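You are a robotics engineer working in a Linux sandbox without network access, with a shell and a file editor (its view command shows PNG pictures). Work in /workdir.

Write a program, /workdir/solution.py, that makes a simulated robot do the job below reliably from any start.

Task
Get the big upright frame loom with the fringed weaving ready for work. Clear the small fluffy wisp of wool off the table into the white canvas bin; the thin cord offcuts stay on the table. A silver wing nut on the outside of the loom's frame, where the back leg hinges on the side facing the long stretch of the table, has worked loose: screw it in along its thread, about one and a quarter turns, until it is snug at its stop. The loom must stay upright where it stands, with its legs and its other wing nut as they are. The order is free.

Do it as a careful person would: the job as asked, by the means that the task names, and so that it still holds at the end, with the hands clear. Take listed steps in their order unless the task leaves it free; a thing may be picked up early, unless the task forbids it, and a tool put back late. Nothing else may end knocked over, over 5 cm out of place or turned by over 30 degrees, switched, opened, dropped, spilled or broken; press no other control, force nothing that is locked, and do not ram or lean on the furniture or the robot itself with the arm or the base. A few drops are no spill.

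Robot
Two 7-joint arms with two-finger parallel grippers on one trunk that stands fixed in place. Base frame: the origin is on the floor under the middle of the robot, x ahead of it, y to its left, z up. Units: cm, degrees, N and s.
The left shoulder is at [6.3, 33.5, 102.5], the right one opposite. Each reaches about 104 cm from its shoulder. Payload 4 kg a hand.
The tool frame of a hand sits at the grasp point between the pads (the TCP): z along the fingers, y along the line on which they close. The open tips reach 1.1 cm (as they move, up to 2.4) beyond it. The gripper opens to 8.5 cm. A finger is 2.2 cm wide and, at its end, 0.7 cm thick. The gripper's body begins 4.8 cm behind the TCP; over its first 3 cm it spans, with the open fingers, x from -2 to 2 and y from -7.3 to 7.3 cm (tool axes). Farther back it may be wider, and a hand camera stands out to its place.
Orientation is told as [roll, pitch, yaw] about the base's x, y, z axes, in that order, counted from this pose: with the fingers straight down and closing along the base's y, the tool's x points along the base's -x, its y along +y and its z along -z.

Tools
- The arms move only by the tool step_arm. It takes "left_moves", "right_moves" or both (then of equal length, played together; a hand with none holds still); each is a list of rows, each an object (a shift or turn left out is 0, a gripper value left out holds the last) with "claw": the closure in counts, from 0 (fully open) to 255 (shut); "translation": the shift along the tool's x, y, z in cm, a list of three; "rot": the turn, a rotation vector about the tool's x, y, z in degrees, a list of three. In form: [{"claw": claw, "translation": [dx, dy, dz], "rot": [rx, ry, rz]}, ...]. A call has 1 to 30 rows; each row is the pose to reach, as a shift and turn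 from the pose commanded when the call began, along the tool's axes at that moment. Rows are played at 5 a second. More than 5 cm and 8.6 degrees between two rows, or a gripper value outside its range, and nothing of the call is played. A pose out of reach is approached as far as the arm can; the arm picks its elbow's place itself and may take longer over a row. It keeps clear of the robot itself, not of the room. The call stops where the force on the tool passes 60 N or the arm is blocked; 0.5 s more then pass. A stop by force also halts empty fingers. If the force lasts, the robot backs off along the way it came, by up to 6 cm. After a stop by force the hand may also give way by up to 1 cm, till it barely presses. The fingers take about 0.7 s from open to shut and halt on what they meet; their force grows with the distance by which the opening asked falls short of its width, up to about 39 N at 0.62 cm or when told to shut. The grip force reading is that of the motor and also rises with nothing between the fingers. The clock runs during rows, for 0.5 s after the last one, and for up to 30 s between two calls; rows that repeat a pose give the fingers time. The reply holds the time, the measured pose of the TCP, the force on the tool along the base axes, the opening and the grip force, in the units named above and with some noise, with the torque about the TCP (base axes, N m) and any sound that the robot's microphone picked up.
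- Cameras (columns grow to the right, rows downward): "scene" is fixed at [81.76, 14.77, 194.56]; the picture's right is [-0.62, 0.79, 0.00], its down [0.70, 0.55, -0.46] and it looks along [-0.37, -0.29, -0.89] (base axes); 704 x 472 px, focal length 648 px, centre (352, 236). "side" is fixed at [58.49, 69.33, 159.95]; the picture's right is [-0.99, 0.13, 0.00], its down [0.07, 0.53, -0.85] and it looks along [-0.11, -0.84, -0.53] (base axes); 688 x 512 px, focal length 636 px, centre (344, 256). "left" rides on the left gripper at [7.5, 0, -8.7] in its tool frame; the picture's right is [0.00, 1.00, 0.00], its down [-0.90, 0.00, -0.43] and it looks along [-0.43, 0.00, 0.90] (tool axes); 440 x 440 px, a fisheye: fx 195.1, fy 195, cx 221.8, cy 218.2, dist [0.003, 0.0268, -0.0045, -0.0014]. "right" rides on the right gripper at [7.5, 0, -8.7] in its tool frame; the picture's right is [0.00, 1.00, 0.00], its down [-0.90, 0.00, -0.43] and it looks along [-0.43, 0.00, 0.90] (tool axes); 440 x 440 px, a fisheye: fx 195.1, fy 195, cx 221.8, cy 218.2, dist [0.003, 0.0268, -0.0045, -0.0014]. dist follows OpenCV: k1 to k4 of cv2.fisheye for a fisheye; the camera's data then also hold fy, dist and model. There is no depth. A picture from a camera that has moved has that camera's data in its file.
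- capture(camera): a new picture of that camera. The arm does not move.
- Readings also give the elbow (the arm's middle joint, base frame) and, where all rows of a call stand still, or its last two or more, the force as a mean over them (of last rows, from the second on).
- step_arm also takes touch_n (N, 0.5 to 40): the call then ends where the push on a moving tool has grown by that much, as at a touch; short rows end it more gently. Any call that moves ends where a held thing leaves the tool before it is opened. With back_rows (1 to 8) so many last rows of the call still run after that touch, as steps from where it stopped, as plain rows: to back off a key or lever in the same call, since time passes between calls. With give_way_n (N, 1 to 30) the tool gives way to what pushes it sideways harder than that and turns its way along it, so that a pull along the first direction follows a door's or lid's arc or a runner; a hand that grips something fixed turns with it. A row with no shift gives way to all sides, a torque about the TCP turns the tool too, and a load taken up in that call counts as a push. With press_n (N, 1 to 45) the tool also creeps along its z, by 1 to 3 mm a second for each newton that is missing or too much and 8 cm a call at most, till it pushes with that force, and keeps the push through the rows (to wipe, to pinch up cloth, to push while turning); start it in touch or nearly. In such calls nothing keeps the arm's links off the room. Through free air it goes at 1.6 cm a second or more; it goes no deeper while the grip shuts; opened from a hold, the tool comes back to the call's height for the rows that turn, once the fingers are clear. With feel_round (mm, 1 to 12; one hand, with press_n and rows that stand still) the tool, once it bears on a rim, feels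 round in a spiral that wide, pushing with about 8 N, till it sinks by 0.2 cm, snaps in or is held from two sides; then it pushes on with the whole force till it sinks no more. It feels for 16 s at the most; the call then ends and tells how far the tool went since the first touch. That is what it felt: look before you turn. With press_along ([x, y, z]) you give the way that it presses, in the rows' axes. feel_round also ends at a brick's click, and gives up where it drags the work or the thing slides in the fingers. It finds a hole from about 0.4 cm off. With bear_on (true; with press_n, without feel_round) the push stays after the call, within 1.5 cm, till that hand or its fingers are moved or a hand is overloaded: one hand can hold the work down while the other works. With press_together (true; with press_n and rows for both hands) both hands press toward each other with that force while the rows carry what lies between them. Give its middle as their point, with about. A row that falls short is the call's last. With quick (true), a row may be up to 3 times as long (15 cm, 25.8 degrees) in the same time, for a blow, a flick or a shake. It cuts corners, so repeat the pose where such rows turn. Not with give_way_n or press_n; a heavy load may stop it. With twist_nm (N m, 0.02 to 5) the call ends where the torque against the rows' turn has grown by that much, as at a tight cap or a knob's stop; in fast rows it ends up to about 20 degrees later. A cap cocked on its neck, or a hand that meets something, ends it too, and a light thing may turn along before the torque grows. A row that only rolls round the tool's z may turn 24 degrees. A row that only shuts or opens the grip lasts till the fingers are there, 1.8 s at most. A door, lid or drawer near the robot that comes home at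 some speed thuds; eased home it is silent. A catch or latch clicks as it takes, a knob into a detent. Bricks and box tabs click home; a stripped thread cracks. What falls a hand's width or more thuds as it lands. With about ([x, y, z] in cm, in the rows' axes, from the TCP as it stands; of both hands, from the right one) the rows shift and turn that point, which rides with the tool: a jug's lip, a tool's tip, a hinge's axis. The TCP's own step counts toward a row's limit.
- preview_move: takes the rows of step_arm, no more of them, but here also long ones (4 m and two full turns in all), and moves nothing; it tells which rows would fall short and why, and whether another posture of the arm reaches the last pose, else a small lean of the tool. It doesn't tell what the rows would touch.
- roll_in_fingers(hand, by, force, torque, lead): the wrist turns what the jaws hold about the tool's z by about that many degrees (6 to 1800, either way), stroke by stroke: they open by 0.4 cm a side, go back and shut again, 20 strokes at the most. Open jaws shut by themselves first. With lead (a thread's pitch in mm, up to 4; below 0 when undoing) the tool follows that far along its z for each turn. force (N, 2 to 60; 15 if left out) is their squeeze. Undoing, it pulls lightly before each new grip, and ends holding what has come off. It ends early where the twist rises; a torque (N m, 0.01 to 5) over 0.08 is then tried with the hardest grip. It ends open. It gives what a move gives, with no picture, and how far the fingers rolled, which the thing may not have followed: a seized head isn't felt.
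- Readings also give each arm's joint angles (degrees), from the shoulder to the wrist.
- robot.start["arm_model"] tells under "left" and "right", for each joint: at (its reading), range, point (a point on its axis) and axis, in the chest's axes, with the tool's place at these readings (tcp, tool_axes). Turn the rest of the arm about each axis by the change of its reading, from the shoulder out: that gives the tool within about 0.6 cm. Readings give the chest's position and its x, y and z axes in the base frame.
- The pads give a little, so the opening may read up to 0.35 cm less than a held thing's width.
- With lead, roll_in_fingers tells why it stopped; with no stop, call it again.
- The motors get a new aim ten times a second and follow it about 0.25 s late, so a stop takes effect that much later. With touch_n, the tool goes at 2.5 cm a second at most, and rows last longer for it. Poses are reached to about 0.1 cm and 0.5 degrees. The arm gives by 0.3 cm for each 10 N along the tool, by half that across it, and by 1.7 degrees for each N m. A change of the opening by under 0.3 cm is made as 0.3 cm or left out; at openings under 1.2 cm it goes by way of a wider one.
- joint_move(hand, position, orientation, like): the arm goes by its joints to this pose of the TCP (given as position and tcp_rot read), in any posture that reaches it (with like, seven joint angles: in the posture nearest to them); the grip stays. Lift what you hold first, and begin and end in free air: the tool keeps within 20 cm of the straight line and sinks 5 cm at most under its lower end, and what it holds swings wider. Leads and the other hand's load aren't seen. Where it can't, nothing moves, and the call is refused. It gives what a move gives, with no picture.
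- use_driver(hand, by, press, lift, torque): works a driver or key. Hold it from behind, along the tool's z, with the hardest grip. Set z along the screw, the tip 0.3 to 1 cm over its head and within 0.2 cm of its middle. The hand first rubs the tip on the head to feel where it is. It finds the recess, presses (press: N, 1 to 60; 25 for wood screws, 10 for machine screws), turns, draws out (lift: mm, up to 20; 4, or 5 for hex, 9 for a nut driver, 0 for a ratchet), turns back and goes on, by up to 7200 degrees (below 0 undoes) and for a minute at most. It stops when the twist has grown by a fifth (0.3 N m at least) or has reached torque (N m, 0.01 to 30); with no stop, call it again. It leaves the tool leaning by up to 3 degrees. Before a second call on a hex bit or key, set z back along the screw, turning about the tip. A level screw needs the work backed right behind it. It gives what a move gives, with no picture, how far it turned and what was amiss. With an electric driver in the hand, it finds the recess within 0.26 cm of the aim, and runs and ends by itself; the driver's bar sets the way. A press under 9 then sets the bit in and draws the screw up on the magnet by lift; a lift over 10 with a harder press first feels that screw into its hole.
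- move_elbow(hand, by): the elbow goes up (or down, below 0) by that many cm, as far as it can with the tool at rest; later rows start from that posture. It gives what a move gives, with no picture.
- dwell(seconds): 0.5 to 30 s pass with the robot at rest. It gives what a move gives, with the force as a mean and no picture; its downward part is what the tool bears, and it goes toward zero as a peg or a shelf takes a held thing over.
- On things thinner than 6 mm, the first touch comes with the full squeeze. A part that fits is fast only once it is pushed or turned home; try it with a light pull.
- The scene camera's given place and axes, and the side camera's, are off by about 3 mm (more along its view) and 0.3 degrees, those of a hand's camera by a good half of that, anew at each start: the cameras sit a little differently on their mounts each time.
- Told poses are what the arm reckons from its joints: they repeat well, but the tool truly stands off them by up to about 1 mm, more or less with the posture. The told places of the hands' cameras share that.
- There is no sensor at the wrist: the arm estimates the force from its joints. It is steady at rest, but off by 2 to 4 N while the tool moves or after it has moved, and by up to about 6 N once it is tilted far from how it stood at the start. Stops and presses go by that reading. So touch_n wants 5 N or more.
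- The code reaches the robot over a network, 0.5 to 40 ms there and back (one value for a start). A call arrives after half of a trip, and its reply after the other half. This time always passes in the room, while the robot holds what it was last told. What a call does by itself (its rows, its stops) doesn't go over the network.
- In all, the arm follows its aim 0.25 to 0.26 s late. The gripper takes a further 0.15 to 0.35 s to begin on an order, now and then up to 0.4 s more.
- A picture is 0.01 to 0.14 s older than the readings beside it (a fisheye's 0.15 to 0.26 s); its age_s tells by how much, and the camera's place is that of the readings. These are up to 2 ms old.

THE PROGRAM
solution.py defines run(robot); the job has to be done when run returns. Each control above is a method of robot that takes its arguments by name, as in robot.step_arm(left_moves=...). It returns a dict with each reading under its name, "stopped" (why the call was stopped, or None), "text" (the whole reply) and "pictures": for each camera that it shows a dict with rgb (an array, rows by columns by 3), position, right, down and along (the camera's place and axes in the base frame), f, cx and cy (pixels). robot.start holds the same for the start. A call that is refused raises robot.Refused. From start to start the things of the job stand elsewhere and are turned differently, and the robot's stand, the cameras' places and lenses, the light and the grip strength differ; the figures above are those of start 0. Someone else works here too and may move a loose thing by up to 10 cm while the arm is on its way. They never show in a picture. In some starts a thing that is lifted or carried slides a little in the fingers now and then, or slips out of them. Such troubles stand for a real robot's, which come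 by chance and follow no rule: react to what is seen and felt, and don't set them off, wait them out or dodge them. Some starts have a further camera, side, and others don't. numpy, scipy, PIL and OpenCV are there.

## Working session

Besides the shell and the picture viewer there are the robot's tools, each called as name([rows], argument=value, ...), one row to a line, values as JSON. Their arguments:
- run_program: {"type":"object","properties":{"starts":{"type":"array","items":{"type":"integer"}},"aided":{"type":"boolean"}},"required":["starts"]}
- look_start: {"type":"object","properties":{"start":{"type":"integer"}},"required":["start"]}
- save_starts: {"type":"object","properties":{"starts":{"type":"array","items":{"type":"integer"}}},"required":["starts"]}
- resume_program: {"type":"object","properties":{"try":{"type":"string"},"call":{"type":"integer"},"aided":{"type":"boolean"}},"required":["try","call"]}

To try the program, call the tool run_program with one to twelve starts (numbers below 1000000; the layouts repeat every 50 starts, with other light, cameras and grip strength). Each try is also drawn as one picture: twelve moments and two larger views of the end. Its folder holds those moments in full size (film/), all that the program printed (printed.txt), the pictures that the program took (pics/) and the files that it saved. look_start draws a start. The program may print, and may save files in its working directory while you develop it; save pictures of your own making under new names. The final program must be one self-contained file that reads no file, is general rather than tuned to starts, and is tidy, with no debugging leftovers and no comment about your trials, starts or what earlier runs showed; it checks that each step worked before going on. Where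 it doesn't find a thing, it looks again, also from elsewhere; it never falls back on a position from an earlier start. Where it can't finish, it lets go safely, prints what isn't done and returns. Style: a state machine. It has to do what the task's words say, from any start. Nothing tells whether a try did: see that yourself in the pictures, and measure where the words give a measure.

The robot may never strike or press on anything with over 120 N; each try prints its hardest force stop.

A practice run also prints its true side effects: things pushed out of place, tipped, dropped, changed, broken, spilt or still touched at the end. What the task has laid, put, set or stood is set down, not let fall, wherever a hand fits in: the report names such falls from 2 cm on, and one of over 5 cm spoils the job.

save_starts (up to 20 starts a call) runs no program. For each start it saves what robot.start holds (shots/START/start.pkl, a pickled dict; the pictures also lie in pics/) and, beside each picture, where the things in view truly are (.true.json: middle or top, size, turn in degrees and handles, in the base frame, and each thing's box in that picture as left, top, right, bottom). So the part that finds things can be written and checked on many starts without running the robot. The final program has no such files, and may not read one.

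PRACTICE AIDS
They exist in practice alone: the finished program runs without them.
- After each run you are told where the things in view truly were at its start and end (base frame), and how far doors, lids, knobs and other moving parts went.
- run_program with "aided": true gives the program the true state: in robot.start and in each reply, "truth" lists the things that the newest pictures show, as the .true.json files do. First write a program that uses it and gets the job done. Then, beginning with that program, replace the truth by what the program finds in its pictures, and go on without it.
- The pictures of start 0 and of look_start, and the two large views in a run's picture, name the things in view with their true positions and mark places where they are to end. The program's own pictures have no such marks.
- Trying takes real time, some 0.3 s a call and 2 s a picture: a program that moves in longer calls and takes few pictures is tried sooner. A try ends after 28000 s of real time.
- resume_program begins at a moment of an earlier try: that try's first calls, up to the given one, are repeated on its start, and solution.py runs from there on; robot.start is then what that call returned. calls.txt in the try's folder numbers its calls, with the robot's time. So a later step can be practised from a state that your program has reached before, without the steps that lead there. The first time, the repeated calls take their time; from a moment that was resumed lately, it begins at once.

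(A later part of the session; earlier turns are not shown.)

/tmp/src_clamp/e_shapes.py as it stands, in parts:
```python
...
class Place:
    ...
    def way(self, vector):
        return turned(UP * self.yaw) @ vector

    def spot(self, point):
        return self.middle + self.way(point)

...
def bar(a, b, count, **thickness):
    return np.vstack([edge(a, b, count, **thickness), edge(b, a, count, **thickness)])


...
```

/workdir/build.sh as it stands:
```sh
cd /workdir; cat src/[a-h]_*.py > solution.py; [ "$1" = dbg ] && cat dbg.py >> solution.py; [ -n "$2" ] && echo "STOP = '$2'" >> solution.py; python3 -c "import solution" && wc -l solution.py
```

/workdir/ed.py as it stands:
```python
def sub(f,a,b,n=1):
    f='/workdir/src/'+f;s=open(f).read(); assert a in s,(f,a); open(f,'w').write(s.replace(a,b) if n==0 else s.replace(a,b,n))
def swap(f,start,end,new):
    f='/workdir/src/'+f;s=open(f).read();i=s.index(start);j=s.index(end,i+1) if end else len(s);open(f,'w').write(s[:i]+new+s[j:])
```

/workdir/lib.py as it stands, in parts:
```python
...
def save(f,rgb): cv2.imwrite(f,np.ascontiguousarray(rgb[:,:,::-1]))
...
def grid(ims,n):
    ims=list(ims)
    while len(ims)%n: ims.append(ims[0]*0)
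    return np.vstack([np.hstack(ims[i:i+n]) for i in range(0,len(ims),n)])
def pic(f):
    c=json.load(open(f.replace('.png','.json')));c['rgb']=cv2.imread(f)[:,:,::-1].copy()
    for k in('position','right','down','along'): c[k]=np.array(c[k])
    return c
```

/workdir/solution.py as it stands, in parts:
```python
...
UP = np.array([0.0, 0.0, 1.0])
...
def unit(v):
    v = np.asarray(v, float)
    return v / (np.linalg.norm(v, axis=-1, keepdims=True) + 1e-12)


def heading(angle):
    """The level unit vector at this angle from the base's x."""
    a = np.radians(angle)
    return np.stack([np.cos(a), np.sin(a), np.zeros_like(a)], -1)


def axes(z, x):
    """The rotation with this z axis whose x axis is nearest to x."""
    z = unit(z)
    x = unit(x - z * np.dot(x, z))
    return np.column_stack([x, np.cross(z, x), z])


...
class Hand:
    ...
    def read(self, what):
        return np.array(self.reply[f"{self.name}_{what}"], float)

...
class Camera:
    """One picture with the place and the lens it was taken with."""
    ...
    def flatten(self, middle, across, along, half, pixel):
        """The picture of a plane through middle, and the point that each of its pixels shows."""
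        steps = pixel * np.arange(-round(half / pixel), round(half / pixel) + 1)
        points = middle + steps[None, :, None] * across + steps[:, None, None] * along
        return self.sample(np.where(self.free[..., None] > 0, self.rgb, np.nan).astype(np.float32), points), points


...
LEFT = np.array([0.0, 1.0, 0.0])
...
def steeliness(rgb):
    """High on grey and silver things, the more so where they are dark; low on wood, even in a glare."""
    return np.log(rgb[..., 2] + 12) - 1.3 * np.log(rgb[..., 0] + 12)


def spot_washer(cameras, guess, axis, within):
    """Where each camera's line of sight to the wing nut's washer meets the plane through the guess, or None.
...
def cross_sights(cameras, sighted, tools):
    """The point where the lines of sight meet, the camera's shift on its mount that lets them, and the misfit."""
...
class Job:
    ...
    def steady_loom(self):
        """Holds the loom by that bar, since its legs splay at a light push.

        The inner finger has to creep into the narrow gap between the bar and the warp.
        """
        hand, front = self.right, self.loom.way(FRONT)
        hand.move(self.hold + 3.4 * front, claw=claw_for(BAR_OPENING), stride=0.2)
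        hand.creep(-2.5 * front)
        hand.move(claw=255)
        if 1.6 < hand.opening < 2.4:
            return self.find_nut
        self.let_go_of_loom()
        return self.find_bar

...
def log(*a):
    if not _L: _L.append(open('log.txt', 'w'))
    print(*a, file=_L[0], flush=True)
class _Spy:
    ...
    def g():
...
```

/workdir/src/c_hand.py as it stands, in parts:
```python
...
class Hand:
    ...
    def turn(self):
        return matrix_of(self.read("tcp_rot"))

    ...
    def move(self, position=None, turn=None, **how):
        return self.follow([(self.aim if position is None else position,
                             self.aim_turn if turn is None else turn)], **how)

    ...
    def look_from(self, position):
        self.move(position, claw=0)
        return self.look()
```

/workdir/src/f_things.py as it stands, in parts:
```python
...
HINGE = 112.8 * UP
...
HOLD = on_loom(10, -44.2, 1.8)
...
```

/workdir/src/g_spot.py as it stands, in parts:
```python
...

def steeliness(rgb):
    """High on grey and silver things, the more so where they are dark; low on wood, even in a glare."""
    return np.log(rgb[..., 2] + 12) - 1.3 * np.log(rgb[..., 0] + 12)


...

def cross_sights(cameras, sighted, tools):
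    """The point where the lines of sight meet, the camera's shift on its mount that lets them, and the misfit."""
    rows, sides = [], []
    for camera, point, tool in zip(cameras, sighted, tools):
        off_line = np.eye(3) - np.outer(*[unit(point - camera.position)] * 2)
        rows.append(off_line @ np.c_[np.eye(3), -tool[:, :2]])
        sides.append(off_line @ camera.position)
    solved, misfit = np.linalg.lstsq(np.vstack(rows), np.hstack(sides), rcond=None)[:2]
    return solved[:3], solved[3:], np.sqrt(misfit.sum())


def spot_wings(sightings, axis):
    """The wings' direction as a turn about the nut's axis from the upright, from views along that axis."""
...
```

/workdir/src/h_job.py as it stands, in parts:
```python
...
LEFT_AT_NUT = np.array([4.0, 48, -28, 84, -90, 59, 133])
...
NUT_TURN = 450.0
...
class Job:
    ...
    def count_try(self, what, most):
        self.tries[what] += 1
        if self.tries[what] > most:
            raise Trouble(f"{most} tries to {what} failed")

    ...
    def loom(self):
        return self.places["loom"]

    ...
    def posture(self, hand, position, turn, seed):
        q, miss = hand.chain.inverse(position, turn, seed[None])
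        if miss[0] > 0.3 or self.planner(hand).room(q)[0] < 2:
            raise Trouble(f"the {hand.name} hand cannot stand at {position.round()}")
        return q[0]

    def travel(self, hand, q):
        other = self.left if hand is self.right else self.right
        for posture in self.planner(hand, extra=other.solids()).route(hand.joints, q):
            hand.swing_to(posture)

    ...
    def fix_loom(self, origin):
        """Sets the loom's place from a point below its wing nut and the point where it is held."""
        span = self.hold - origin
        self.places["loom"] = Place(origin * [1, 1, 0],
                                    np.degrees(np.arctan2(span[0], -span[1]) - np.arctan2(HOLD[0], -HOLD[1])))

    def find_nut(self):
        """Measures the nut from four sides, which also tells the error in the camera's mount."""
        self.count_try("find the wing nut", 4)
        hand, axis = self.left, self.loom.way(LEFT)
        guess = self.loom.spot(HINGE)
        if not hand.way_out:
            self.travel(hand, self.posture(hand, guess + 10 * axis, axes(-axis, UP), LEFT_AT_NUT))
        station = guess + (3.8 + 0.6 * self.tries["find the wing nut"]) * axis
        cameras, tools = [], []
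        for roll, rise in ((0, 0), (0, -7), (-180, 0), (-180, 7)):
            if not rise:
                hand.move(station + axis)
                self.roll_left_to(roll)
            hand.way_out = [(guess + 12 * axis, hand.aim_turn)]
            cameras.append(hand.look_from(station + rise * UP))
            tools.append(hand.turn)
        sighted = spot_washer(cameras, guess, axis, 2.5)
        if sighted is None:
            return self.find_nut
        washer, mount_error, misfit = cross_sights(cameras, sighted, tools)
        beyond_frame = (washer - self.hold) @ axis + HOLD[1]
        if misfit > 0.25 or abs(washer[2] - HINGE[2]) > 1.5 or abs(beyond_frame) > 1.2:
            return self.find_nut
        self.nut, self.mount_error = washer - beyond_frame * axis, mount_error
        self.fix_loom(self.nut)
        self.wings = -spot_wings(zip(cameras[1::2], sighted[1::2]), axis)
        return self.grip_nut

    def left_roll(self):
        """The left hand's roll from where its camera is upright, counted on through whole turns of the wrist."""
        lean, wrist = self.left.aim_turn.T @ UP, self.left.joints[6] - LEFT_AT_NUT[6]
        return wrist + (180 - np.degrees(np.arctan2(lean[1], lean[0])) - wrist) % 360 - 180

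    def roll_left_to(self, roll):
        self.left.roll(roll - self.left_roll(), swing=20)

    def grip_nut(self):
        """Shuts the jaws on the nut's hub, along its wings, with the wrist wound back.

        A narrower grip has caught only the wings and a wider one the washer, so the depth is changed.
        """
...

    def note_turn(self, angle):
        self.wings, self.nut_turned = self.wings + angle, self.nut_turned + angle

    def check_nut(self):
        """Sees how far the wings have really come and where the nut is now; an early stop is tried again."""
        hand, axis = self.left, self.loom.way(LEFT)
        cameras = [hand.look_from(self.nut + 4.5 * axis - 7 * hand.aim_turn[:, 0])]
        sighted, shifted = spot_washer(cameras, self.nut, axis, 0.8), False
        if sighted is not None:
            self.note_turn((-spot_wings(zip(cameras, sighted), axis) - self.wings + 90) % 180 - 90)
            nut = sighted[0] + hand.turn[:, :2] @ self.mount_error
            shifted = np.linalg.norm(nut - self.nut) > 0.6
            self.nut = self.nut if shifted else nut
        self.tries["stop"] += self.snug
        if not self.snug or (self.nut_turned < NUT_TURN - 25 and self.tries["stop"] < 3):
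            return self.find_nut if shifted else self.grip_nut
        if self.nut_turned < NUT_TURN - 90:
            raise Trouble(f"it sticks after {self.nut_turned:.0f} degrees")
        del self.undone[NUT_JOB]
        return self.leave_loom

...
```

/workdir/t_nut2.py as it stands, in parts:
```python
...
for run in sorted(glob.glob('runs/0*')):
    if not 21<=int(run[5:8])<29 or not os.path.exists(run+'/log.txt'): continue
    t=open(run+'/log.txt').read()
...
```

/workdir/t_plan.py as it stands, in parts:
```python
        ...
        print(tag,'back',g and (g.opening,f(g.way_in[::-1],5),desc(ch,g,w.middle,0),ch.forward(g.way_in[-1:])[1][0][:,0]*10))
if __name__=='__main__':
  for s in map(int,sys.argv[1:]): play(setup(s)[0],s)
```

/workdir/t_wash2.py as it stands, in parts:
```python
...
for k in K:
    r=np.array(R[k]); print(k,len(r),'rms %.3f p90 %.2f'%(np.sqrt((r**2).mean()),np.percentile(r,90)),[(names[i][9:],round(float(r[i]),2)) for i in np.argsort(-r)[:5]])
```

View /workdir/runs/050_start128922/film.png

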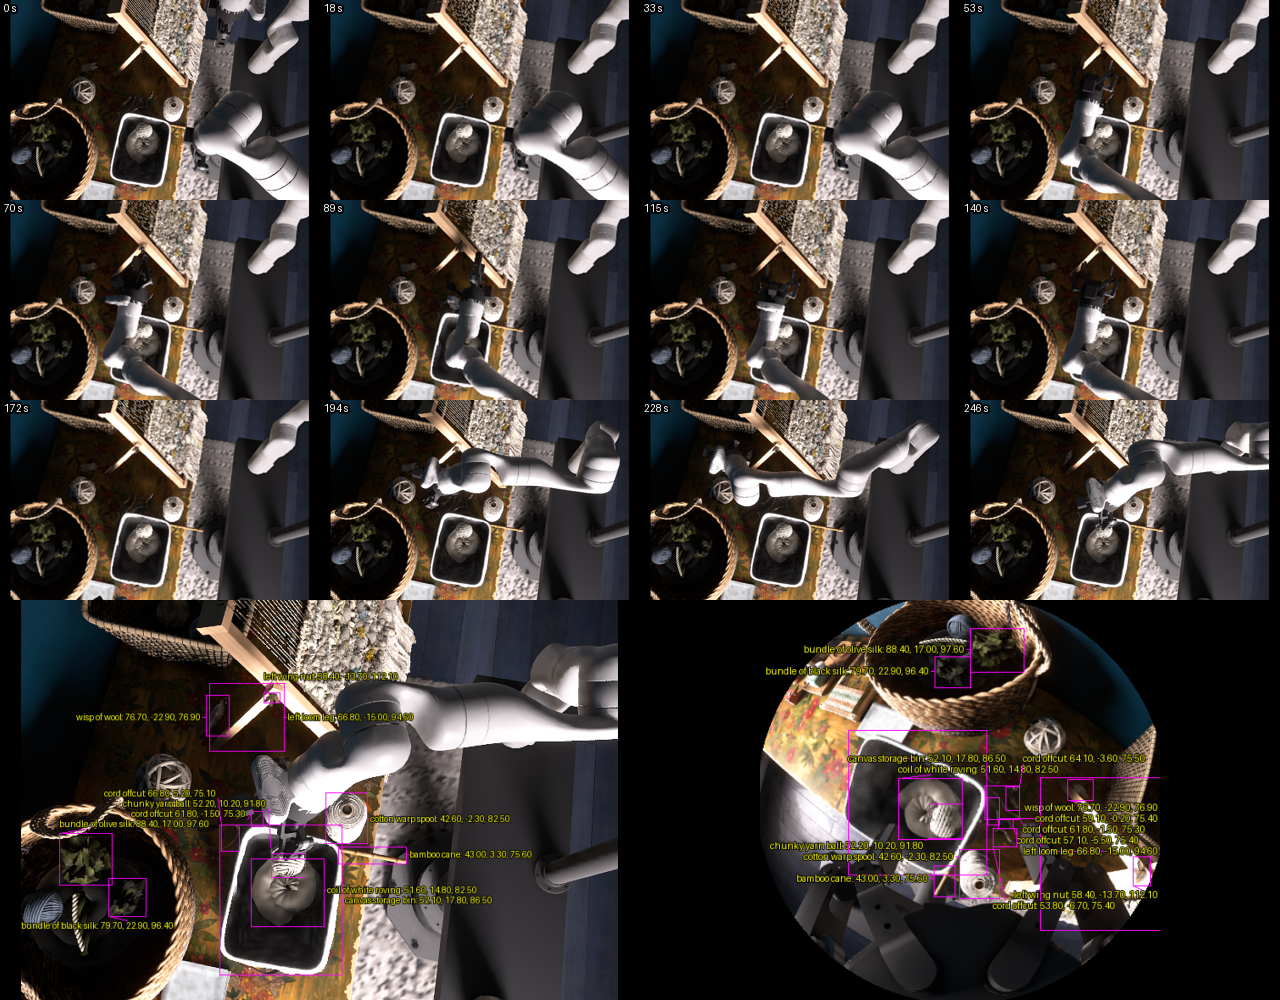

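```bash
cd /workdir; cat > t_v.py <<'EOF'
from lib import *
from solution import *
import sys
M=np.array([[0,1,0],[-.9,0,-.43],[-.43,0,.9]])
fs=sorted(glob.glob('runs/050_start128922/pics/*_left.png'))[1:11]
ims=[];im2=[]
for i,f in enumerate(fs):
    cam=Camera(pic(f)); p=np.array([56.3 if i<5 else 57.2,-14.2,112.7]); rgb,_=cam.flatten(p,np.array([-1.,0,0]),-UP,2.6,0.025)
    ims.append(np.nan_to_num(rgb).astype(np.uint8))
    co=steeliness(np.nan_to_num(rgb)); im2.append(np.dstack([np.clip(co*200+520,0,255)]*3).astype(np.uint8))
save('/tmp/b.png',grid(ims[:5]+im2[:5]+ims[5:]+im2[5:],5))
cs=[Camera(pic(f)) for f in sorted(glob.glob('runs/050_start128922/pics/*_left.png'))[7:19]]
for k in range(3):
    c=cs[4*k:4*k+4]; w=spot_washer(c,np.array([56.3,-14.2,112.8]),LEFT,2.5)
    print(w is not None and (w.round(2).tolist(),cross_sights(c,w,[x.axes.T@M for x in c])))
EOF
python3 t_v.py
```

```text
([[56.95, -14.2, 114.28], [57.38, -14.2, 113.25], [57.0, -14.2, 112.7], [57.12, -14.2, 113.18]], (array([ 57.2, -15.8, 113.4]), array([0. , 0.1]), np.float64(0.45459029895029324)))
([[56.95, -14.2, 114.3], [57.35, -14.2, 113.28], [57.02, -14.2, 112.68], [57.12, -14.2, 113.1]], (array([ 57.2, -15.8, 113.4]), array([-0.1,  0. ]), np.float64(0.45116318767470415)))
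([[56.95, -14.2, 114.25], [57.35, -14.2, 113.28], [56.95, -14.2, 112.68], [57.15, -14.2, 113.12]], (array([ 57.2, -15.8, 113.4]), array([-0. ,  0.1]), np.float64(0.4485921604831504)))
```

View /tmp/b.png

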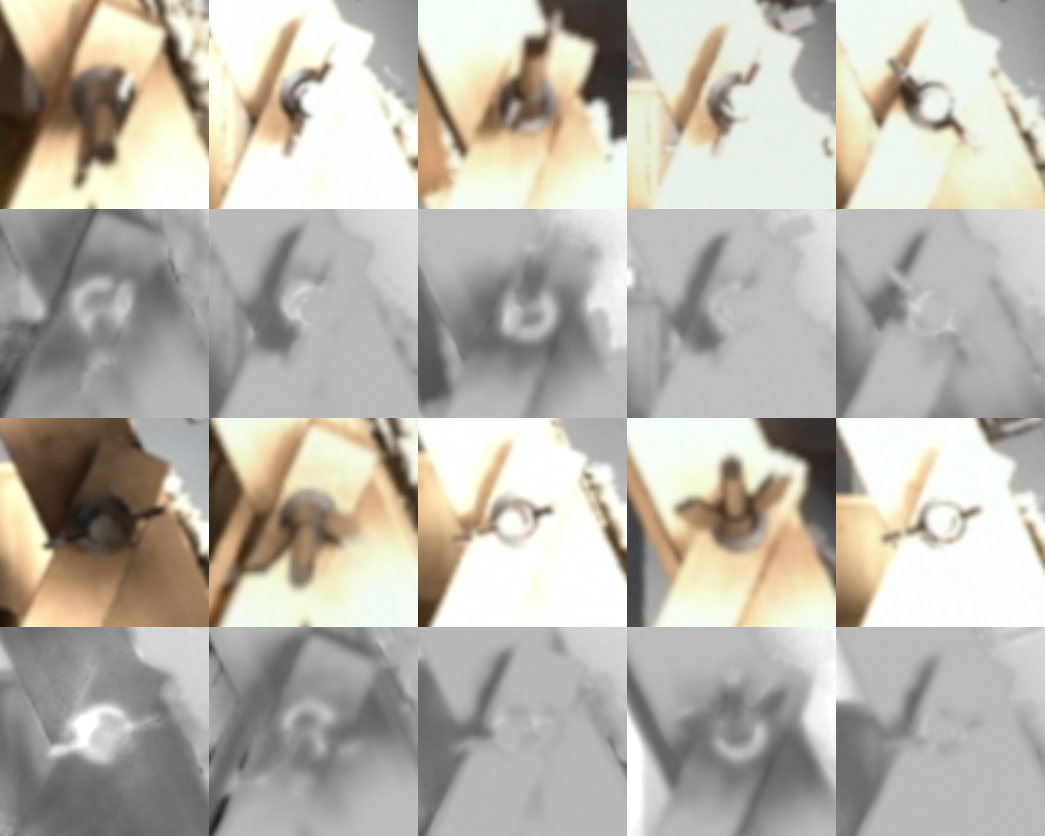

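```bash
cd /workdir; cat > t_wash.py <<'EOF'
import glob,re,pickle,os,sys
from lib import *
from solution import *
M=np.array([[0,1,0],[-.9,0,-.43],[-.43,0,.9]])
def data():
    out=[]
    for d in sorted(glob.glob('runs/*_start*')):
        if int(d[5:8])<38 or not os.path.exists(d+'/log.txt'): continue
        t=open(d+'/log.txt').read()
        t=re.sub(r'TROUBLE.*\n.*','',t)
        rows=re.findall(r'^(find_nut|check_nut) #.* true ([-\d.]+) (\[[^]]*\])',t,re.M)
        if not rows: continue
        fs=sorted(glob.glob(d+'/pics/*_left.png'))[1:]
        rows=[x for r in rows for x in [r]*(4 if r[0]=='find_nut' else 1)]
        out.append((d[5:],[(Camera(pic(f)),np.array(eval(r[2])),float(r[1])) for f,r in zip(fs,rows)]))
    return out
pixel=0.04; across=np.cross(LEFT,UP); RAD=(.5,.57,.64,.82,1.0)
def feats(camera,guess):
    rgb,points=camera.flatten(guess,across,UP,2.6,pixel)
    lay=np.log(np.nan_to_num(rgb)+12); st=[]
    for x,y,_ in heading(np.arange(0,360,10)):
        if (x*across+y*UP)@unit(camera.position-guess)>-0.12:
            st.append([cv2.warpAffine(lay,np.array([[1,0,-x*out/pixel],[0,1,-y*out/pixel]]),lay.shape[:2])[25:-25,25:-25] for out in RAD])
    return np.array(st),points[25:-25,25:-25]
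T=np.tanh
def cool(s,i,o=3): return (s[:,i,...,2]-s[:,i,...,0])-(s[:,o,...,2]-s[:,o,...,0])
def dark(s,i,o=3,c=0): return s[:,o,...,c]-s[:,i,...,c]
P=lambda x:np.maximum(x,0)
K={'now':lambda s:T((cool(s,2)+.3*dark(s,2))/.2).mean(0),
 'now.08':lambda s:T((cool(s,2)+.3*dark(s,2))/.08).mean(0),
 'd.6':lambda s:T((cool(s,2)+.6*P(dark(s,2)))/.15).mean(0),
 'd1':lambda s:T((cool(s,2)+1*P(dark(s,2)))/.15).mean(0),
 'd1w':lambda s:T((P(cool(s,2))+1*dark(s,2))/.15).mean(0),
 'PP':lambda s:T((P(cool(s,2))+1*P(dark(s,2)))/.15).mean(0),
 'PPu':lambda s:T(P(P(cool(s,2))+P(dark(s,2))-np.abs(dark(s,3,4))*.5)/.15).mean(0),
 'PPu2':lambda s:T(P(P(cool(s,2))+P(dark(s,2))-np.abs(cool(s,3,4)))/.15).mean(0),
 'PP1':lambda s:T((P(cool(s,2))+1*P(dark(s,1)))/.15).mean(0),
 'PPs':lambda s:T((P(cool(s,2))+1*P(dark(s,2)))/.3).mean(0),
 'PPv':lambda s:T((P(cool(s,2))+1*P(dark(s,2))-.3*P(-cool(s,2))-.3*P(-dark(s,2)))/.15).mean(0)}
if __name__=='__main__':
    R={k:[] for k in K}; G={k:[] for k in K}; V={k:[] for k in K}; names=[]
    for name,views in data():
        ms=[];A=[];res={k:[] for k in K}
        for cam,p,a in views:
            s,pts=feats(cam,p); m={k:f(s) for k,f in K.items()}; tool=cam.axes.T@M; d=unit(p-cam.position); off=(pts-p)[...,[0,2]]
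            A.append(np.c_[np.eye(3)[:,[0,2]],tool[:,:2],d/abs(d[1])][[0,2]]); ms.append(m)
            for k in K: res[k].append(off.reshape(-1,2)[np.argmax(np.where(np.linalg.norm(off,axis=-1)<.55,m[k],-9))])
        A=np.vstack(A); y=np.median([np.ravel(res[k]) for k in K],0); w=np.ones(len(y))
        for _ in range(20):
            x=np.linalg.lstsq(A*w[:,None],y*w,rcond=None)[0]; w=1/np.sqrt(np.abs(y-A@x)+.03)
        for m,c in zip(ms,(A@x).reshape(-1,2)):
            r=np.linalg.norm(off-c,axis=-1)
            for k in K:
                i=np.argmax(np.where(r<.5,m[k],-9)); R[k].append(r.flat[i]); V[k].append(m[k][r<.2].max()); G[k].append(m[k][r<.2].max()-m[k][(r>.45)&(r<1.4)].max())
        names+=['%s.%d'%(name[9:],i) for i in range(len(views))]
    for k in K:
        r=np.array(R[k]);g=np.array(G[k]); print(k,len(r),'rms %.3f'%np.sqrt((r**2).mean()),[(names[i],round(float(r[i]),2)) for i in np.argsort(-r)[:3]],'margin',np.percentile(g,[0,2,10,50]).round(2).tolist(),names[g.argmin()],'val',np.percentile(V[k],[0,10]).round(2).tolist())
EOF
OMP_NUM_THREADS=1 python3 t_wash.py
```

```text
now 243 rms 0.107 [('128922.4', 0.49), ('128922.11', 0.49), ('128922.15', 0.49)] margin [-0.12, -0.05, 0.32, 0.5] 128922.7 val [0.17, 0.69]
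now.08 243 rms 0.107 [('128922.15', 0.49), ('128922.7', 0.49), ('128922.9', 0.42)] margin [-0.2, -0.03, 0.24, 0.42] 128922.9 val [0.23, 0.93]
d.6 243 rms 0.097 [('128922.11', 0.41), ('128922.15', 0.41), ('128922.7', 0.41)] margin [-0.07, -0.01, 0.2, 0.32] 128922.7 val [0.32, 0.83]
d1 243 rms 0.086 [('103.5', 0.24), ('128922.11', 0.22), ('104.4', 0.2)] margin [0.03, 0.05, 0.11, 0.21] 104.5 val [0.47, 0.87]
d1w 243 rms 0.111 [('105.2', 0.32), ('731215.5', 0.27), ('260468.2', 0.26)] margin [-0.07, -0.0, 0.06, 0.17] 731215.4 val [0.54, 0.85]
PP 243 rms 0.086 [('103.5', 0.24), ('104.4', 0.2), ('5.7', 0.2)] margin [-0.07, 0.0, 0.07, 0.16] 128922.1 val [0.58, 0.87]
PPu 243 rms 0.089 [('260468.2', 0.26), ('75.2', 0.24), ('103.5', 0.24)] margin [-0.08, 0.02, 0.13, 0.23] 128922.1 val [0.52, 0.82]
PPu2 243 rms 0.093 [('75.6', 0.26), ('577019.0', 0.26), ('103.6', 0.22)] margin [-0.06, -0.02, 0.05, 0.18] 70.3 val [0.46, 0.76]
PP1 243 rms 0.122 [('13.2', 0.35), ('109.2', 0.3), ('731215.5', 0.28)] margin [-0.03, 0.0, 0.04, 0.12] 128922.1 val [0.67, 0.94]
PPs 243 rms 0.078 [('260468.2', 0.26), ('103.5', 0.24), ('343821.2', 0.2)] margin [-0.06, 0.0, 0.08, 0.21] 128922.1 val [0.38, 0.69]
PPv 243 rms 0.094 [('260468.2', 0.24), ('103.5', 0.24), ('343821.2', 0.24)] margin [-0.02, 0.02, 0.09, 0.18] 70.3 val [0.54, 0.87]
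```

```bash
cd /workdir; python3 - <<'EOF'
s=open('t_wash.py').read()
i=s.index("K={'now'");j=s.index("if __name__")
s=s[:i]+'''W=lambda s,a,b:np.clip((np.exp(s[:,3,...,2])-12-a)/(b-a),0,1)
def mk(a,b,k,w0=.3,i=2,c=0,sc=.2,pos=True): return lambda s:T((cool(s,2)+w0*dark(s,2)+k*W(s,a,b)*(P(dark(s,i,3,c)) if pos else dark(s,i,3,c)))/sc).mean(0)
K={'now':mk(0,1,0),'a':mk(170,240,1.5),'b':mk(170,240,3),'c':mk(120,240,1.5),'d':mk(200,240,2),'e':mk(170,240,1.5,c=2),'f':mk(170,240,1.5,i=1),'g':mk(170,240,1.5,pos=False),'h':mk(170,240,1.5,sc=.3),'i':mk(140,250,2,sc=.3,w0=.4),'j':mk(140,250,1.2,sc=.3,c=2)}
'''+s[j:]
open('t_wash.py','w').write(s)
EOF
OMP_NUM_THREADS=1 python3 t_wash.py
```

```text
now 243 rms 0.099 [('128922.4', 0.49), ('128922.11', 0.49), ('128922.7', 0.49)] margin [-0.1, -0.05, 0.32, 0.5] 128922.7 val [0.17, 0.69]
a 243 rms 0.070 [('128922.3', 0.19), ('731215.3', 0.19), ('128922.9', 0.17)] margin [0.1, 0.16, 0.28, 0.46] 128922.15 val [0.41, 0.69]
b 243 rms 0.075 [('343821.1', 0.21), ('85.4', 0.19), ('731215.3', 0.19)] margin [0.15, 0.21, 0.31, 0.45] 128922.1 val [0.48, 0.73]
c 243 rms 0.074 [('343821.1', 0.21), ('104.4', 0.21), ('731215.3', 0.19)] margin [0.11, 0.16, 0.26, 0.4] 128922.15 val [0.47, 0.75]
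d 243 rms 0.072 [('731215.3', 0.23), ('128922.3', 0.19), ('128922.17', 0.18)] margin [0.03, 0.14, 0.32, 0.48] 128922.14 val [0.4, 0.7]
e 243 rms 0.070 [('731215.3', 0.23), ('128922.9', 0.18), ('128922.17', 0.18)] margin [0.07, 0.16, 0.27, 0.46] 731215.7 val [0.45, 0.7]
f 243 rms 0.079 [('343821.1', 0.21), ('103.1', 0.19), ('5.7', 0.19)] margin [0.11, 0.23, 0.33, 0.45] 128922.1 val [0.48, 0.75]
g 243 rms 0.072 [('343821.1', 0.21), ('128922.3', 0.19), ('731215.3', 0.19)] margin [0.11, 0.18, 0.28, 0.46] 128922.15 val [0.4, 0.69]
h 243 rms 0.070 [('731215.3', 0.23), ('731215.1', 0.17), ('128922.9', 0.17)] margin [0.06, 0.13, 0.23, 0.41] 128922.15 val [0.32, 0.55]
i 243 rms 0.076 [('343821.1', 0.21), ('104.4', 0.21), ('5.7', 0.19)] margin [0.08, 0.14, 0.21, 0.35] 114.5 val [0.41, 0.63]
j 243 rms 0.070 [('731215.3', 0.23), ('128922.11', 0.19), ('128922.9', 0.17)] margin [0.03, 0.1, 0.21, 0.38] 731215.7 val [0.33, 0.55]
```

```bash
cd /workdir; cat > /tmp/e.py <<'EOF'
from ed import *
swap('g_spot.py', 'def steeliness(rgb):', 'def cross_sights(', '''def washer_likeness(camera, guess, axis, half, pixel):
    """How much each point of the plane through the guess looks like the washer's middle, and these points.

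    The washer is greyer than the wood around it, and darker where a glare turns that wood white.
    """
    across = np.cross(axis, UP)
    rgb, points = camera.flatten(guess, across, UP, half, pixel)
    shades, steps = np.log(np.nan_to_num(rgb) + 12), []
    for x, y, _ in heading(np.arange(0, 360, 10)):
        if (x * across + y * UP) @ unit(camera.position - guess) > -0.12:
            inside, outside = (cv2.warpAffine(shades, np.array([[1, 0, -x * out], [0, 1, -y * out]]), rgb.shape[:2])
                               for out in (0.64 / pixel, 0.82 / pixel))
            step, glare = inside - outside, np.interp(outside[..., 2], np.log([182, 252]), [0, 2.5])
            steps.append(np.tanh((step[..., 2] - (1.3 + glare) * step[..., 0]) / 0.2))
    return np.mean(steps, 0), points


def spot_washer(cameras, guess, axis, within):
    """Where each camera's line of sight to the wing nut's washer meets the plane through the guess, or None.

    The pictures first agree on the rough place, as a single one may mislead.
    """
    merits, (points, *_) = zip(*(washer_likeness(camera, guess, axis, within + 1.5, 0.025) for camera in cameras))

    def peak(merit, middle, radius):
        return np.argmax(np.where(np.linalg.norm(points - middle, axis=-1) < radius, merit, -np.inf))

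    agreed = sum(cv2.blur(cv2.dilate(merit, np.ones((25, 25))), (25, 25)) for merit in merits)
    rough = points.reshape(-1, 3)[peak(agreed, guess, within)]
    peaks = [peak(merit, rough, 0.7) for merit in merits]
    if min(merit.flat[index] for merit, index in zip(merits, peaks)) < 0.3:
        return None
    return points.reshape(-1, 3)[peaks]


''')
swap('h_job.py', '    def find_nut(self):', '    def left_roll(self):', '''    def find_nut(self):
        """Measures the nut from four sides, which also tells the error in the camera's mount."""
        self.count_try("find the wing nut", 8)
        hand, axis = self.left, self.loom.way(LEFT)
        guess = self.level_with_hinge(self.loom.spot(HINGE))
        if not hand.way_out:
            self.travel(hand, self.posture(hand, guess + 10 * axis, axes(-axis, UP), LEFT_AT_NUT))
        station = guess + (4.4 + 0.6 * ((self.tries["find the wing nut"] - 1) % 4)) * axis
        cameras, tools = [], []
        for roll, rise in ((0, 0), (0, -7), (-180, 0), (-180, 7)):
            if not rise:
                hand.move(station + axis)
                self.roll_left_to(roll)
            hand.way_out = [(guess + 12 * axis, hand.aim_turn)]
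            cameras.append(hand.look_from(station + rise * UP))
            tools.append(hand.turn)
        sighted = spot_washer(cameras, guess, axis, 2.5)
        if sighted is None:
            return self.find_nut
        washer, mount_error, misfit = cross_sights(cameras, sighted, tools)
        nut = self.level_with_hinge(washer)
        if misfit > 0.25 or abs(washer[2] - HINGE[2]) > 1.5 or np.linalg.norm(nut - washer) > 1:
            return self.find_nut
        self.nut, self.mount_error = nut, mount_error
        self.fix_loom(nut)
        self.note_wings(spot_wings(zip(cameras[1::2], sighted[1::2]), axis))
        return self.grip_nut

    def level_with_hinge(self, point):
        """Moves a point along the hinge's axis into the washer's plane, which is known from the held bar."""
        axis = self.loom.way(LEFT)
        return point - ((point - self.hold) @ axis + HOLD[1]) * axis

    def note_wings(self, direction):
        """Corrects the count of the nut's turn by the direction in which its wings are seen."""
        if self.wings is None:
            self.wings = -direction
        self.note_turn((90 - direction - self.wings) % 180 - 90)

    def note_turn(self, angle):
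        self.wings, self.nut_turned = self.wings + angle, self.nut_turned + angle

''')
swap('h_job.py', '''    def note_turn(self, angle):
        self.wings, self.nut_turned = self.wings + angle, self.nut_turned + angle

    def check_nut(self):''', '        if self.nut_turned < NUT_TURN - 90:', '''    def check_nut(self):
        """Sees how far the wings have really come and where the nut is now; an early stop is tried again."""
        hand, axis = self.left, self.loom.way(LEFT)
        cameras = [hand.look_from(self.nut + 4.5 * axis - 7 * hand.aim_turn[:, 0])]
        expected = self.nut - hand.turn[:, :2] @ self.mount_error
        sighted = spot_washer(cameras, expected, axis, 0.8)
        in_place = sighted is not None and np.linalg.norm(sighted[0] - expected) < 0.35
        if in_place:
            self.nut = self.nut + sighted[0] - expected
            self.note_wings(spot_wings(zip(cameras, sighted), axis))
        self.tries["stop"] += self.snug
        if not self.snug or (self.nut_turned < NUT_TURN - 25 and self.tries["stop"] < 3):
            return self.grip_nut if in_place else self.find_nut
''')
EOF
PYTHONPATH=. python3 /tmp/e.py; bash build.sh dbg; cat > t_nut.py <<'EOF'
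from t_wash import *
np.set_printoptions(precision=2,suppress=True,linewidth=170)
E=[];W=[]
for run,views in data():
    sets=[views[:4]]+([views[6:10],views[10:14]] if '128922' in run else [])
    for v in sets:
      nut=v[0][1];cs=[x[0] for x in v];tools=[c.axes.T@M for c in cs]
      for off in ([0,0,0],[1.5,.25,.3],[-1.2,-.25,-.5]):
        w=spot_washer(cs,nut+off,LEFT,2.5)
        if w is None: print(run,off,'none'); continue
        p,_,mis=cross_sights(cs,w,tools);e=p-nut;wg=(spot_wings(zip(cs[1::2],w[1::2]),LEFT)-150+450-v[0][2]+90)%180-90;E.append(np.r_[e,mis,wg])
        if np.hypot(e[0],e[2])>.3 or mis>.2 or abs(wg)>10: print(run,off,e,'%.2f'%mis,wg)
    for c,p,a in views[4:6 if '128922' in run else 9]:
        w=spot_washer([c],p,LEFT,.8);W.append((round(float((spot_wings(zip([c],w),LEFT)-150+450-a+90)%180-90)),run[9:]))
E=np.array(E);print(len(E),E.mean(0),E.std(0),np.abs(E).max(0));w=np.array([x[0] for x in W]);print(w.mean(),w.std(),sorted(W)[:3],sorted(W)[-3:])
EOF
OMP_NUM_THREADS=1 python3 t_nut.py; ls runs/050_start128922/pics | grep -E "right.png|scene.png" | tail -8 | tr '\n' ' '
```

```text
1523 solution.py
048_start85 [1.5, 0.25, 0.3] [ 0.27 -0.5   0.06] 0.20 4.0
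050_start128922 [1.5, 0.25, 0.3] [ 0.09 -0.24  0.18] 0.26 5.600000000000023
050_start128922 [-1.2, -0.25, -0.5] [ 0.06 -0.22  0.18] 0.23 3.6000000000000227
050_start128922 [1.5, 0.25, 0.3] [ 0.09 -0.24  0.17] 0.22 5.600000000000023
050_start731215 [1.5, 0.25, 0.3] [ 0.07 -0.04  0.05] 0.21 4.0
93 [ 0.03 -0.05  0.07  0.1   3.69] [0.1  0.18 0.05 0.05 1.76] [0.27 0.55 0.2  0.26 6.  ]
3.617391304347826 4.835705260726717 [(-12, '103'), (-10, '6'), (-7, '114')] [(12, '128922'), (13, '83'), (17, '577019')]
186_right.png 200_right.png 201_scene.png 205_right.png 206_scene.png 209_right.png 212_right.png 215_right.png 
```

```bash
cd /workdir/src; wc -l *; cat build.sh; cat dbg.py; cat f_things.py g_spot.py
```

```text
   98 a_geom.py
  319 b_arm.py
  134 c_hand.py
   80 d_camera.py
   77 e_shapes.py
   80 f_things.py
  104 g_spot.py
  571 h_job.py
 1463 total


# ---------------------------------------------------------------- the things on the table

LEFT = np.array([0.0, 1.0, 0.0])
LEAN = turned(24 * LEFT) @ UP
FRONT = np.cross(LEAN, LEFT)
LEG = turned(-24 * LEFT) @ -UP
HINGE = 112.8 * UP
BALL_RADIUS, BALL_HEIGHT = 5.9, 80.7
GREY, BLUE = (0.4, 0.4, 0.2), (0.0, 0.0, 1.0)


def on_loom(up, left, front=0.0):
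    """A point of the loom, from its left wing nut: along the frame, sideways and out of the frame's plane."""
    return HINGE + up * LEAN + left * LEFT + front * FRONT


def loom_solids(place):
    frame, legs = axes(place.way(LEAN), place.way(FRONT)), axes(place.way(LEG), UP)
    return [box(place.spot(on_loom(-11.5, -23.2)), [1.9, 22.3, 30], frame),
            box(place.spot(on_loom(-20, -23.2, 2)), [3, 19, 21], frame),
            rod(place.spot(HINGE), place.spot(HINGE + 1.2 * LEFT), 1.5),
            *(box(place.spot(on_loom(0, side) + 20 * LEG), [0.9, 0.6, 21.4], legs) for side in (-0.6, -45.8))]


def ball_solids(radius, height):
    return lambda place: [balls(place.spot(height * UP)[None], radius)]


def tub_solids(off, half, corner, top, **shape):
    return lambda place: [tub(place.spot(np.r_[off, 0]), place.yaw, np.array(half), corner, top, **shape)]


@dataclass
class Kind:
    """What a kind of thing looks like, how finely it has to be searched for, and what room it takes."""
    outline: np.ndarray
    colours: tuple
    reach: float
    yaws: tuple
    least_match: float
    solids: callable = None

    def find(self, cameras, around, within):
        """Its place in a square of the table, or None."""
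        xs, ys = (middle + np.arange(-half, half + 0.01, 1.6 * self.reach)
                  for middle, half in zip(around, np.broadcast_to(within, 2)))
        place = fit(cameras, self.outline, self.colours, xs, ys, np.array(self.yaws, float), self.reach)
        return place if place.match >= self.least_match else None


KINDS = {
    "loom": Kind(np.vstack([
        bar(on_loom(0, -0.6) + 4 * LEG, on_loom(0, -0.6) + 40 * LEG, 10,
            square_by=[0.6 * LEFT, 0.9 * np.cross(LEG, LEFT)]),
        edge(on_loom(-38, -2.2), on_loom(16, -2.2), 14, square_by=[LEFT, 1.8 * FRONT]),
        edge(on_loom(17.75, -1.5), on_loom(17.75, -44), 10, square_by=[0.75 * LEAN, 1.9 * FRONT])]),
        GREY, 0.7, range(-20, 21, 4), 0.42, loom_solids),
    "bin": Kind(hoop([9.1, 11.7], 3.3, 95.2, 32, round_by=0.5, inward=True, slope=0.2),
                BLUE, 0.8, range(-40, 41, 20), 0.42, tub_solids([0.8, 0.2], [10.9, 13.1], 3, 98)),
    "rope ball": Kind(hoop(0.01, 0.01, 80.9, 20, round_by=6.0), BLUE, 0.8, [0], 0.48,
                      ball_solids(BALL_RADIUS, BALL_HEIGHT)),
    "spool": Kind(np.vstack([hoop(0.01, 0.01, 87.3, 16, round_by=4.35), hoop(0.85, 0.85, 90, 6, inward=True)]),
                  BLUE, 0.6, [0], 0.45, tub_solids([0, 0], 4.1, 4.1, 90)),
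    "round basket": Kind(hoop([18.2, 19.1], 18.2, 99.6, 36, round_by=1.9, inward=True, slope=0.05),
                         GREY, 1.0, [0], 0.4, tub_solids([1.2, -0.2], 20, 20, 112)),
    "square basket": Kind(hoop([16.5, 23.5], 6.0, 97.0, 44, round_by=0.55, inward=True),
                          GREY, 0.9, [-10, 0, 10], 0.3, tub_solids([0.8, 0.7], [17.5, 23.5], 3, 98.5, taper=5.5)),
}
YARN = Kind(hoop(0.01, 0.01, 91.8, 20, round_by=3.2), BLUE, 0.5, [0], 0.3, ball_solids(3.3, 91.8))
BIN_WALL = tub_solids([0, 0], [10.1, 12.7], 3.8, 97.5, wall=1.6)
ROVING_TOP = 89.1
WISP = Kind(hoop([4.0, 2.0], 1.2, TABLE + 1.2, 28), BLUE, 0.8, range(0, 180, 20), 0.68)
WISP_HALF = np.array([3.8, 1.9, 1.15])

HOLD = on_loom(10, -44.2, 1.8)
FACING_FRAME = axes(-FRONT, LEAN)
FAR_BAR = Kind(bar(on_loom(4, -44.2), on_loom(15, -44.2), 14, square_by=[1.05 * LEFT, 1.8 * FRONT])
               - np.r_[HOLD[:2], [0] * 11], GREY, 0.2, [0], 0.5)


def spot_stripe(camera, line, across, width):
    """How far across from a line of points the middle of a bright stripe of this width is seen, or None."""
    grey = cv2.GaussianBlur(camera.rgb.astype(np.float32) @ np.float32(GREY), (0, 0), 0.7)
    offsets = np.arange(-0.7, 0.7, 0.01)

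    def at(side):
        return np.nanmean(camera.sample(grey, line[:, None] + (offsets + side)[:, None] * across), 0)

    steps = np.array([(at(sign * (width / 2 - 0.1)) - at(sign * (width / 2 + 0.1))) / at(0) for sign in (-1, 1)])
    sides = np.clip(steps, 0, None)
    middle = np.argmax(sides.prod(0))
    return offsets[middle] if steps[:, middle].min() > 0.1 else None


def washer_likeness(camera, guess, axis, half, pixel):
    """How much each point of the plane through the guess looks like the washer's middle, and these points.

    The washer is greyer than the wood around it, and darker where a glare turns that wood white.
    """
    across = np.cross(axis, UP)
    rgb, points = camera.flatten(guess, across, UP, half, pixel)
    shades, steps = np.log(np.nan_to_num(rgb) + 12), []
    for x, y, _ in heading(np.arange(0, 360, 10)):
        if (x * across + y * UP) @ unit(camera.position - guess) > -0.12:
            inside, outside = (cv2.warpAffine(shades, np.array([[1, 0, -x * out], [0, 1, -y * out]]), rgb.shape[:2])
                               for out in (0.64 / pixel, 0.82 / pixel))
            step, glare = inside - outside, np.interp(outside[..., 2], np.log([182, 252]), [0, 2.5])
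            steps.append(np.tanh((step[..., 2] - (1.3 + glare) * step[..., 0]) / 0.2))
    return np.mean(steps, 0), points


def spot_washer(cameras, guess, axis, within):
    """Where each camera's line of sight to the wing nut's washer meets the plane through the guess, or None.

    The pictures first agree on the rough place, as a single one may mislead.
    """
    merits, (points, *_) = zip(*(washer_likeness(camera, guess, axis, within + 1.5, 0.025) for camera in cameras))

    def peak(merit, middle, radius):
        return np.argmax(np.where(np.linalg.norm(points - middle, axis=-1) < radius, merit, -np.inf))

    agreed = sum(cv2.blur(cv2.dilate(merit, np.ones((25, 25))), (25, 25)) for merit in merits)
    rough = points.reshape(-1, 3)[peak(agreed, guess, within)]
    peaks = [peak(merit, rough, 0.7) for merit in merits]
    if min(merit.flat[index] for merit, index in zip(merits, peaks)) < 0.3:
        return None
    return points.reshape(-1, 3)[peaks]


def cross_sights(cameras, sighted, tools):
    """The point where the lines of sight meet, the camera's shift on its mount that lets them, and the misfit."""
    rows, sides = [], []
    for camera, point, tool in zip(cameras, sighted, tools):
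        off_line = np.eye(3) - np.outer(*[unit(point - camera.position)] * 2)
        rows.append(off_line @ np.c_[np.eye(3), -tool[:, :2]])
        sides.append(off_line @ camera.position)
    solved, misfit = np.linalg.lstsq(np.vstack(rows), np.hstack(sides), rcond=None)[:2]
    return solved[:3], solved[3:], np.sqrt(misfit.sum())


def spot_wings(sightings, axis):
    """The wings' direction as a turn about the nut's axis from the upright, from views along that axis."""
    angles = np.arange(0, 180, 2.0)
    outward = turned(angles[:, None] * axis) @ UP
    sideways = np.cross(axis, outward)[:, None]
    wings = np.r_[np.linspace(0.8, 1.25, 6), -np.linspace(0.8, 1.25, 6)][:, None] * outward[:, None]
    merit = 0
    for camera, washer in sightings:
        shades, middle = np.log(camera.rgb.astype(np.float32) + 12), washer + 1.2 * unit(camera.position - washer)
        ridges = []
        for shift in (-0.1, -0.05, 0, 0.05, 0.1):
            on, left, right = (camera.sample(shades, middle + wings + (shift + side) * sideways)
                               for side in (0, 0.24, -0.24))
            ridges.append(np.tanh(np.sqrt(np.maximum((on - left) * (on - right), 0)) / 0.2).mean((1, 2)))
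        merit = merit + np.max(ridges, 0)
    return angles[np.argmax(merit)]


@dataclass
class Wisp(Place):
    """The wisp's place, with the spots around it where cords or other pale things lie."""
    litter: np.ndarray = None


def spot_wisp(camera, around, within):
    """The wisp on the table, or None. It is pale all through, which a bunch of cords is not."""
    camera = camera.copy()
    for _ in range(3):
        place = WISP.find([camera], around, within)
        if place is None:
            return None
        middle = place.middle + (TABLE + WISP_HALF[2]) * UP
        rgb, points = camera.flatten(middle - 0.5 * UP, heading(place.yaw), heading(place.yaw + 90), 8, 0.4)
        blue, off = np.log(rgb[..., 2] + 6), np.abs((points - middle) @ turned(UP * place.yaw))
        core, beyond = (off[..., 0] < 3) & (off[..., 1] < 1.3), (off[..., 0] > 5) | (off[..., 1] > 2.7)
        if np.isfinite(blue[core]).mean() > 0.6:
            cloth = np.nanmedian(blue[beyond])
            paleness = (blue - cloth) / max(np.nanmedian(blue[core]) - cloth, 0.5)
            if np.nanpercentile(paleness[core], 8) > 0.55:
                return Wisp(middle, place.yaw, place.match, points[beyond & (paleness > 0.5)])
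        camera.hide([middle], [2.5])
    return Nonecat: build.sh: No such file or directory
cat: dbg.py: No such file or directory
```

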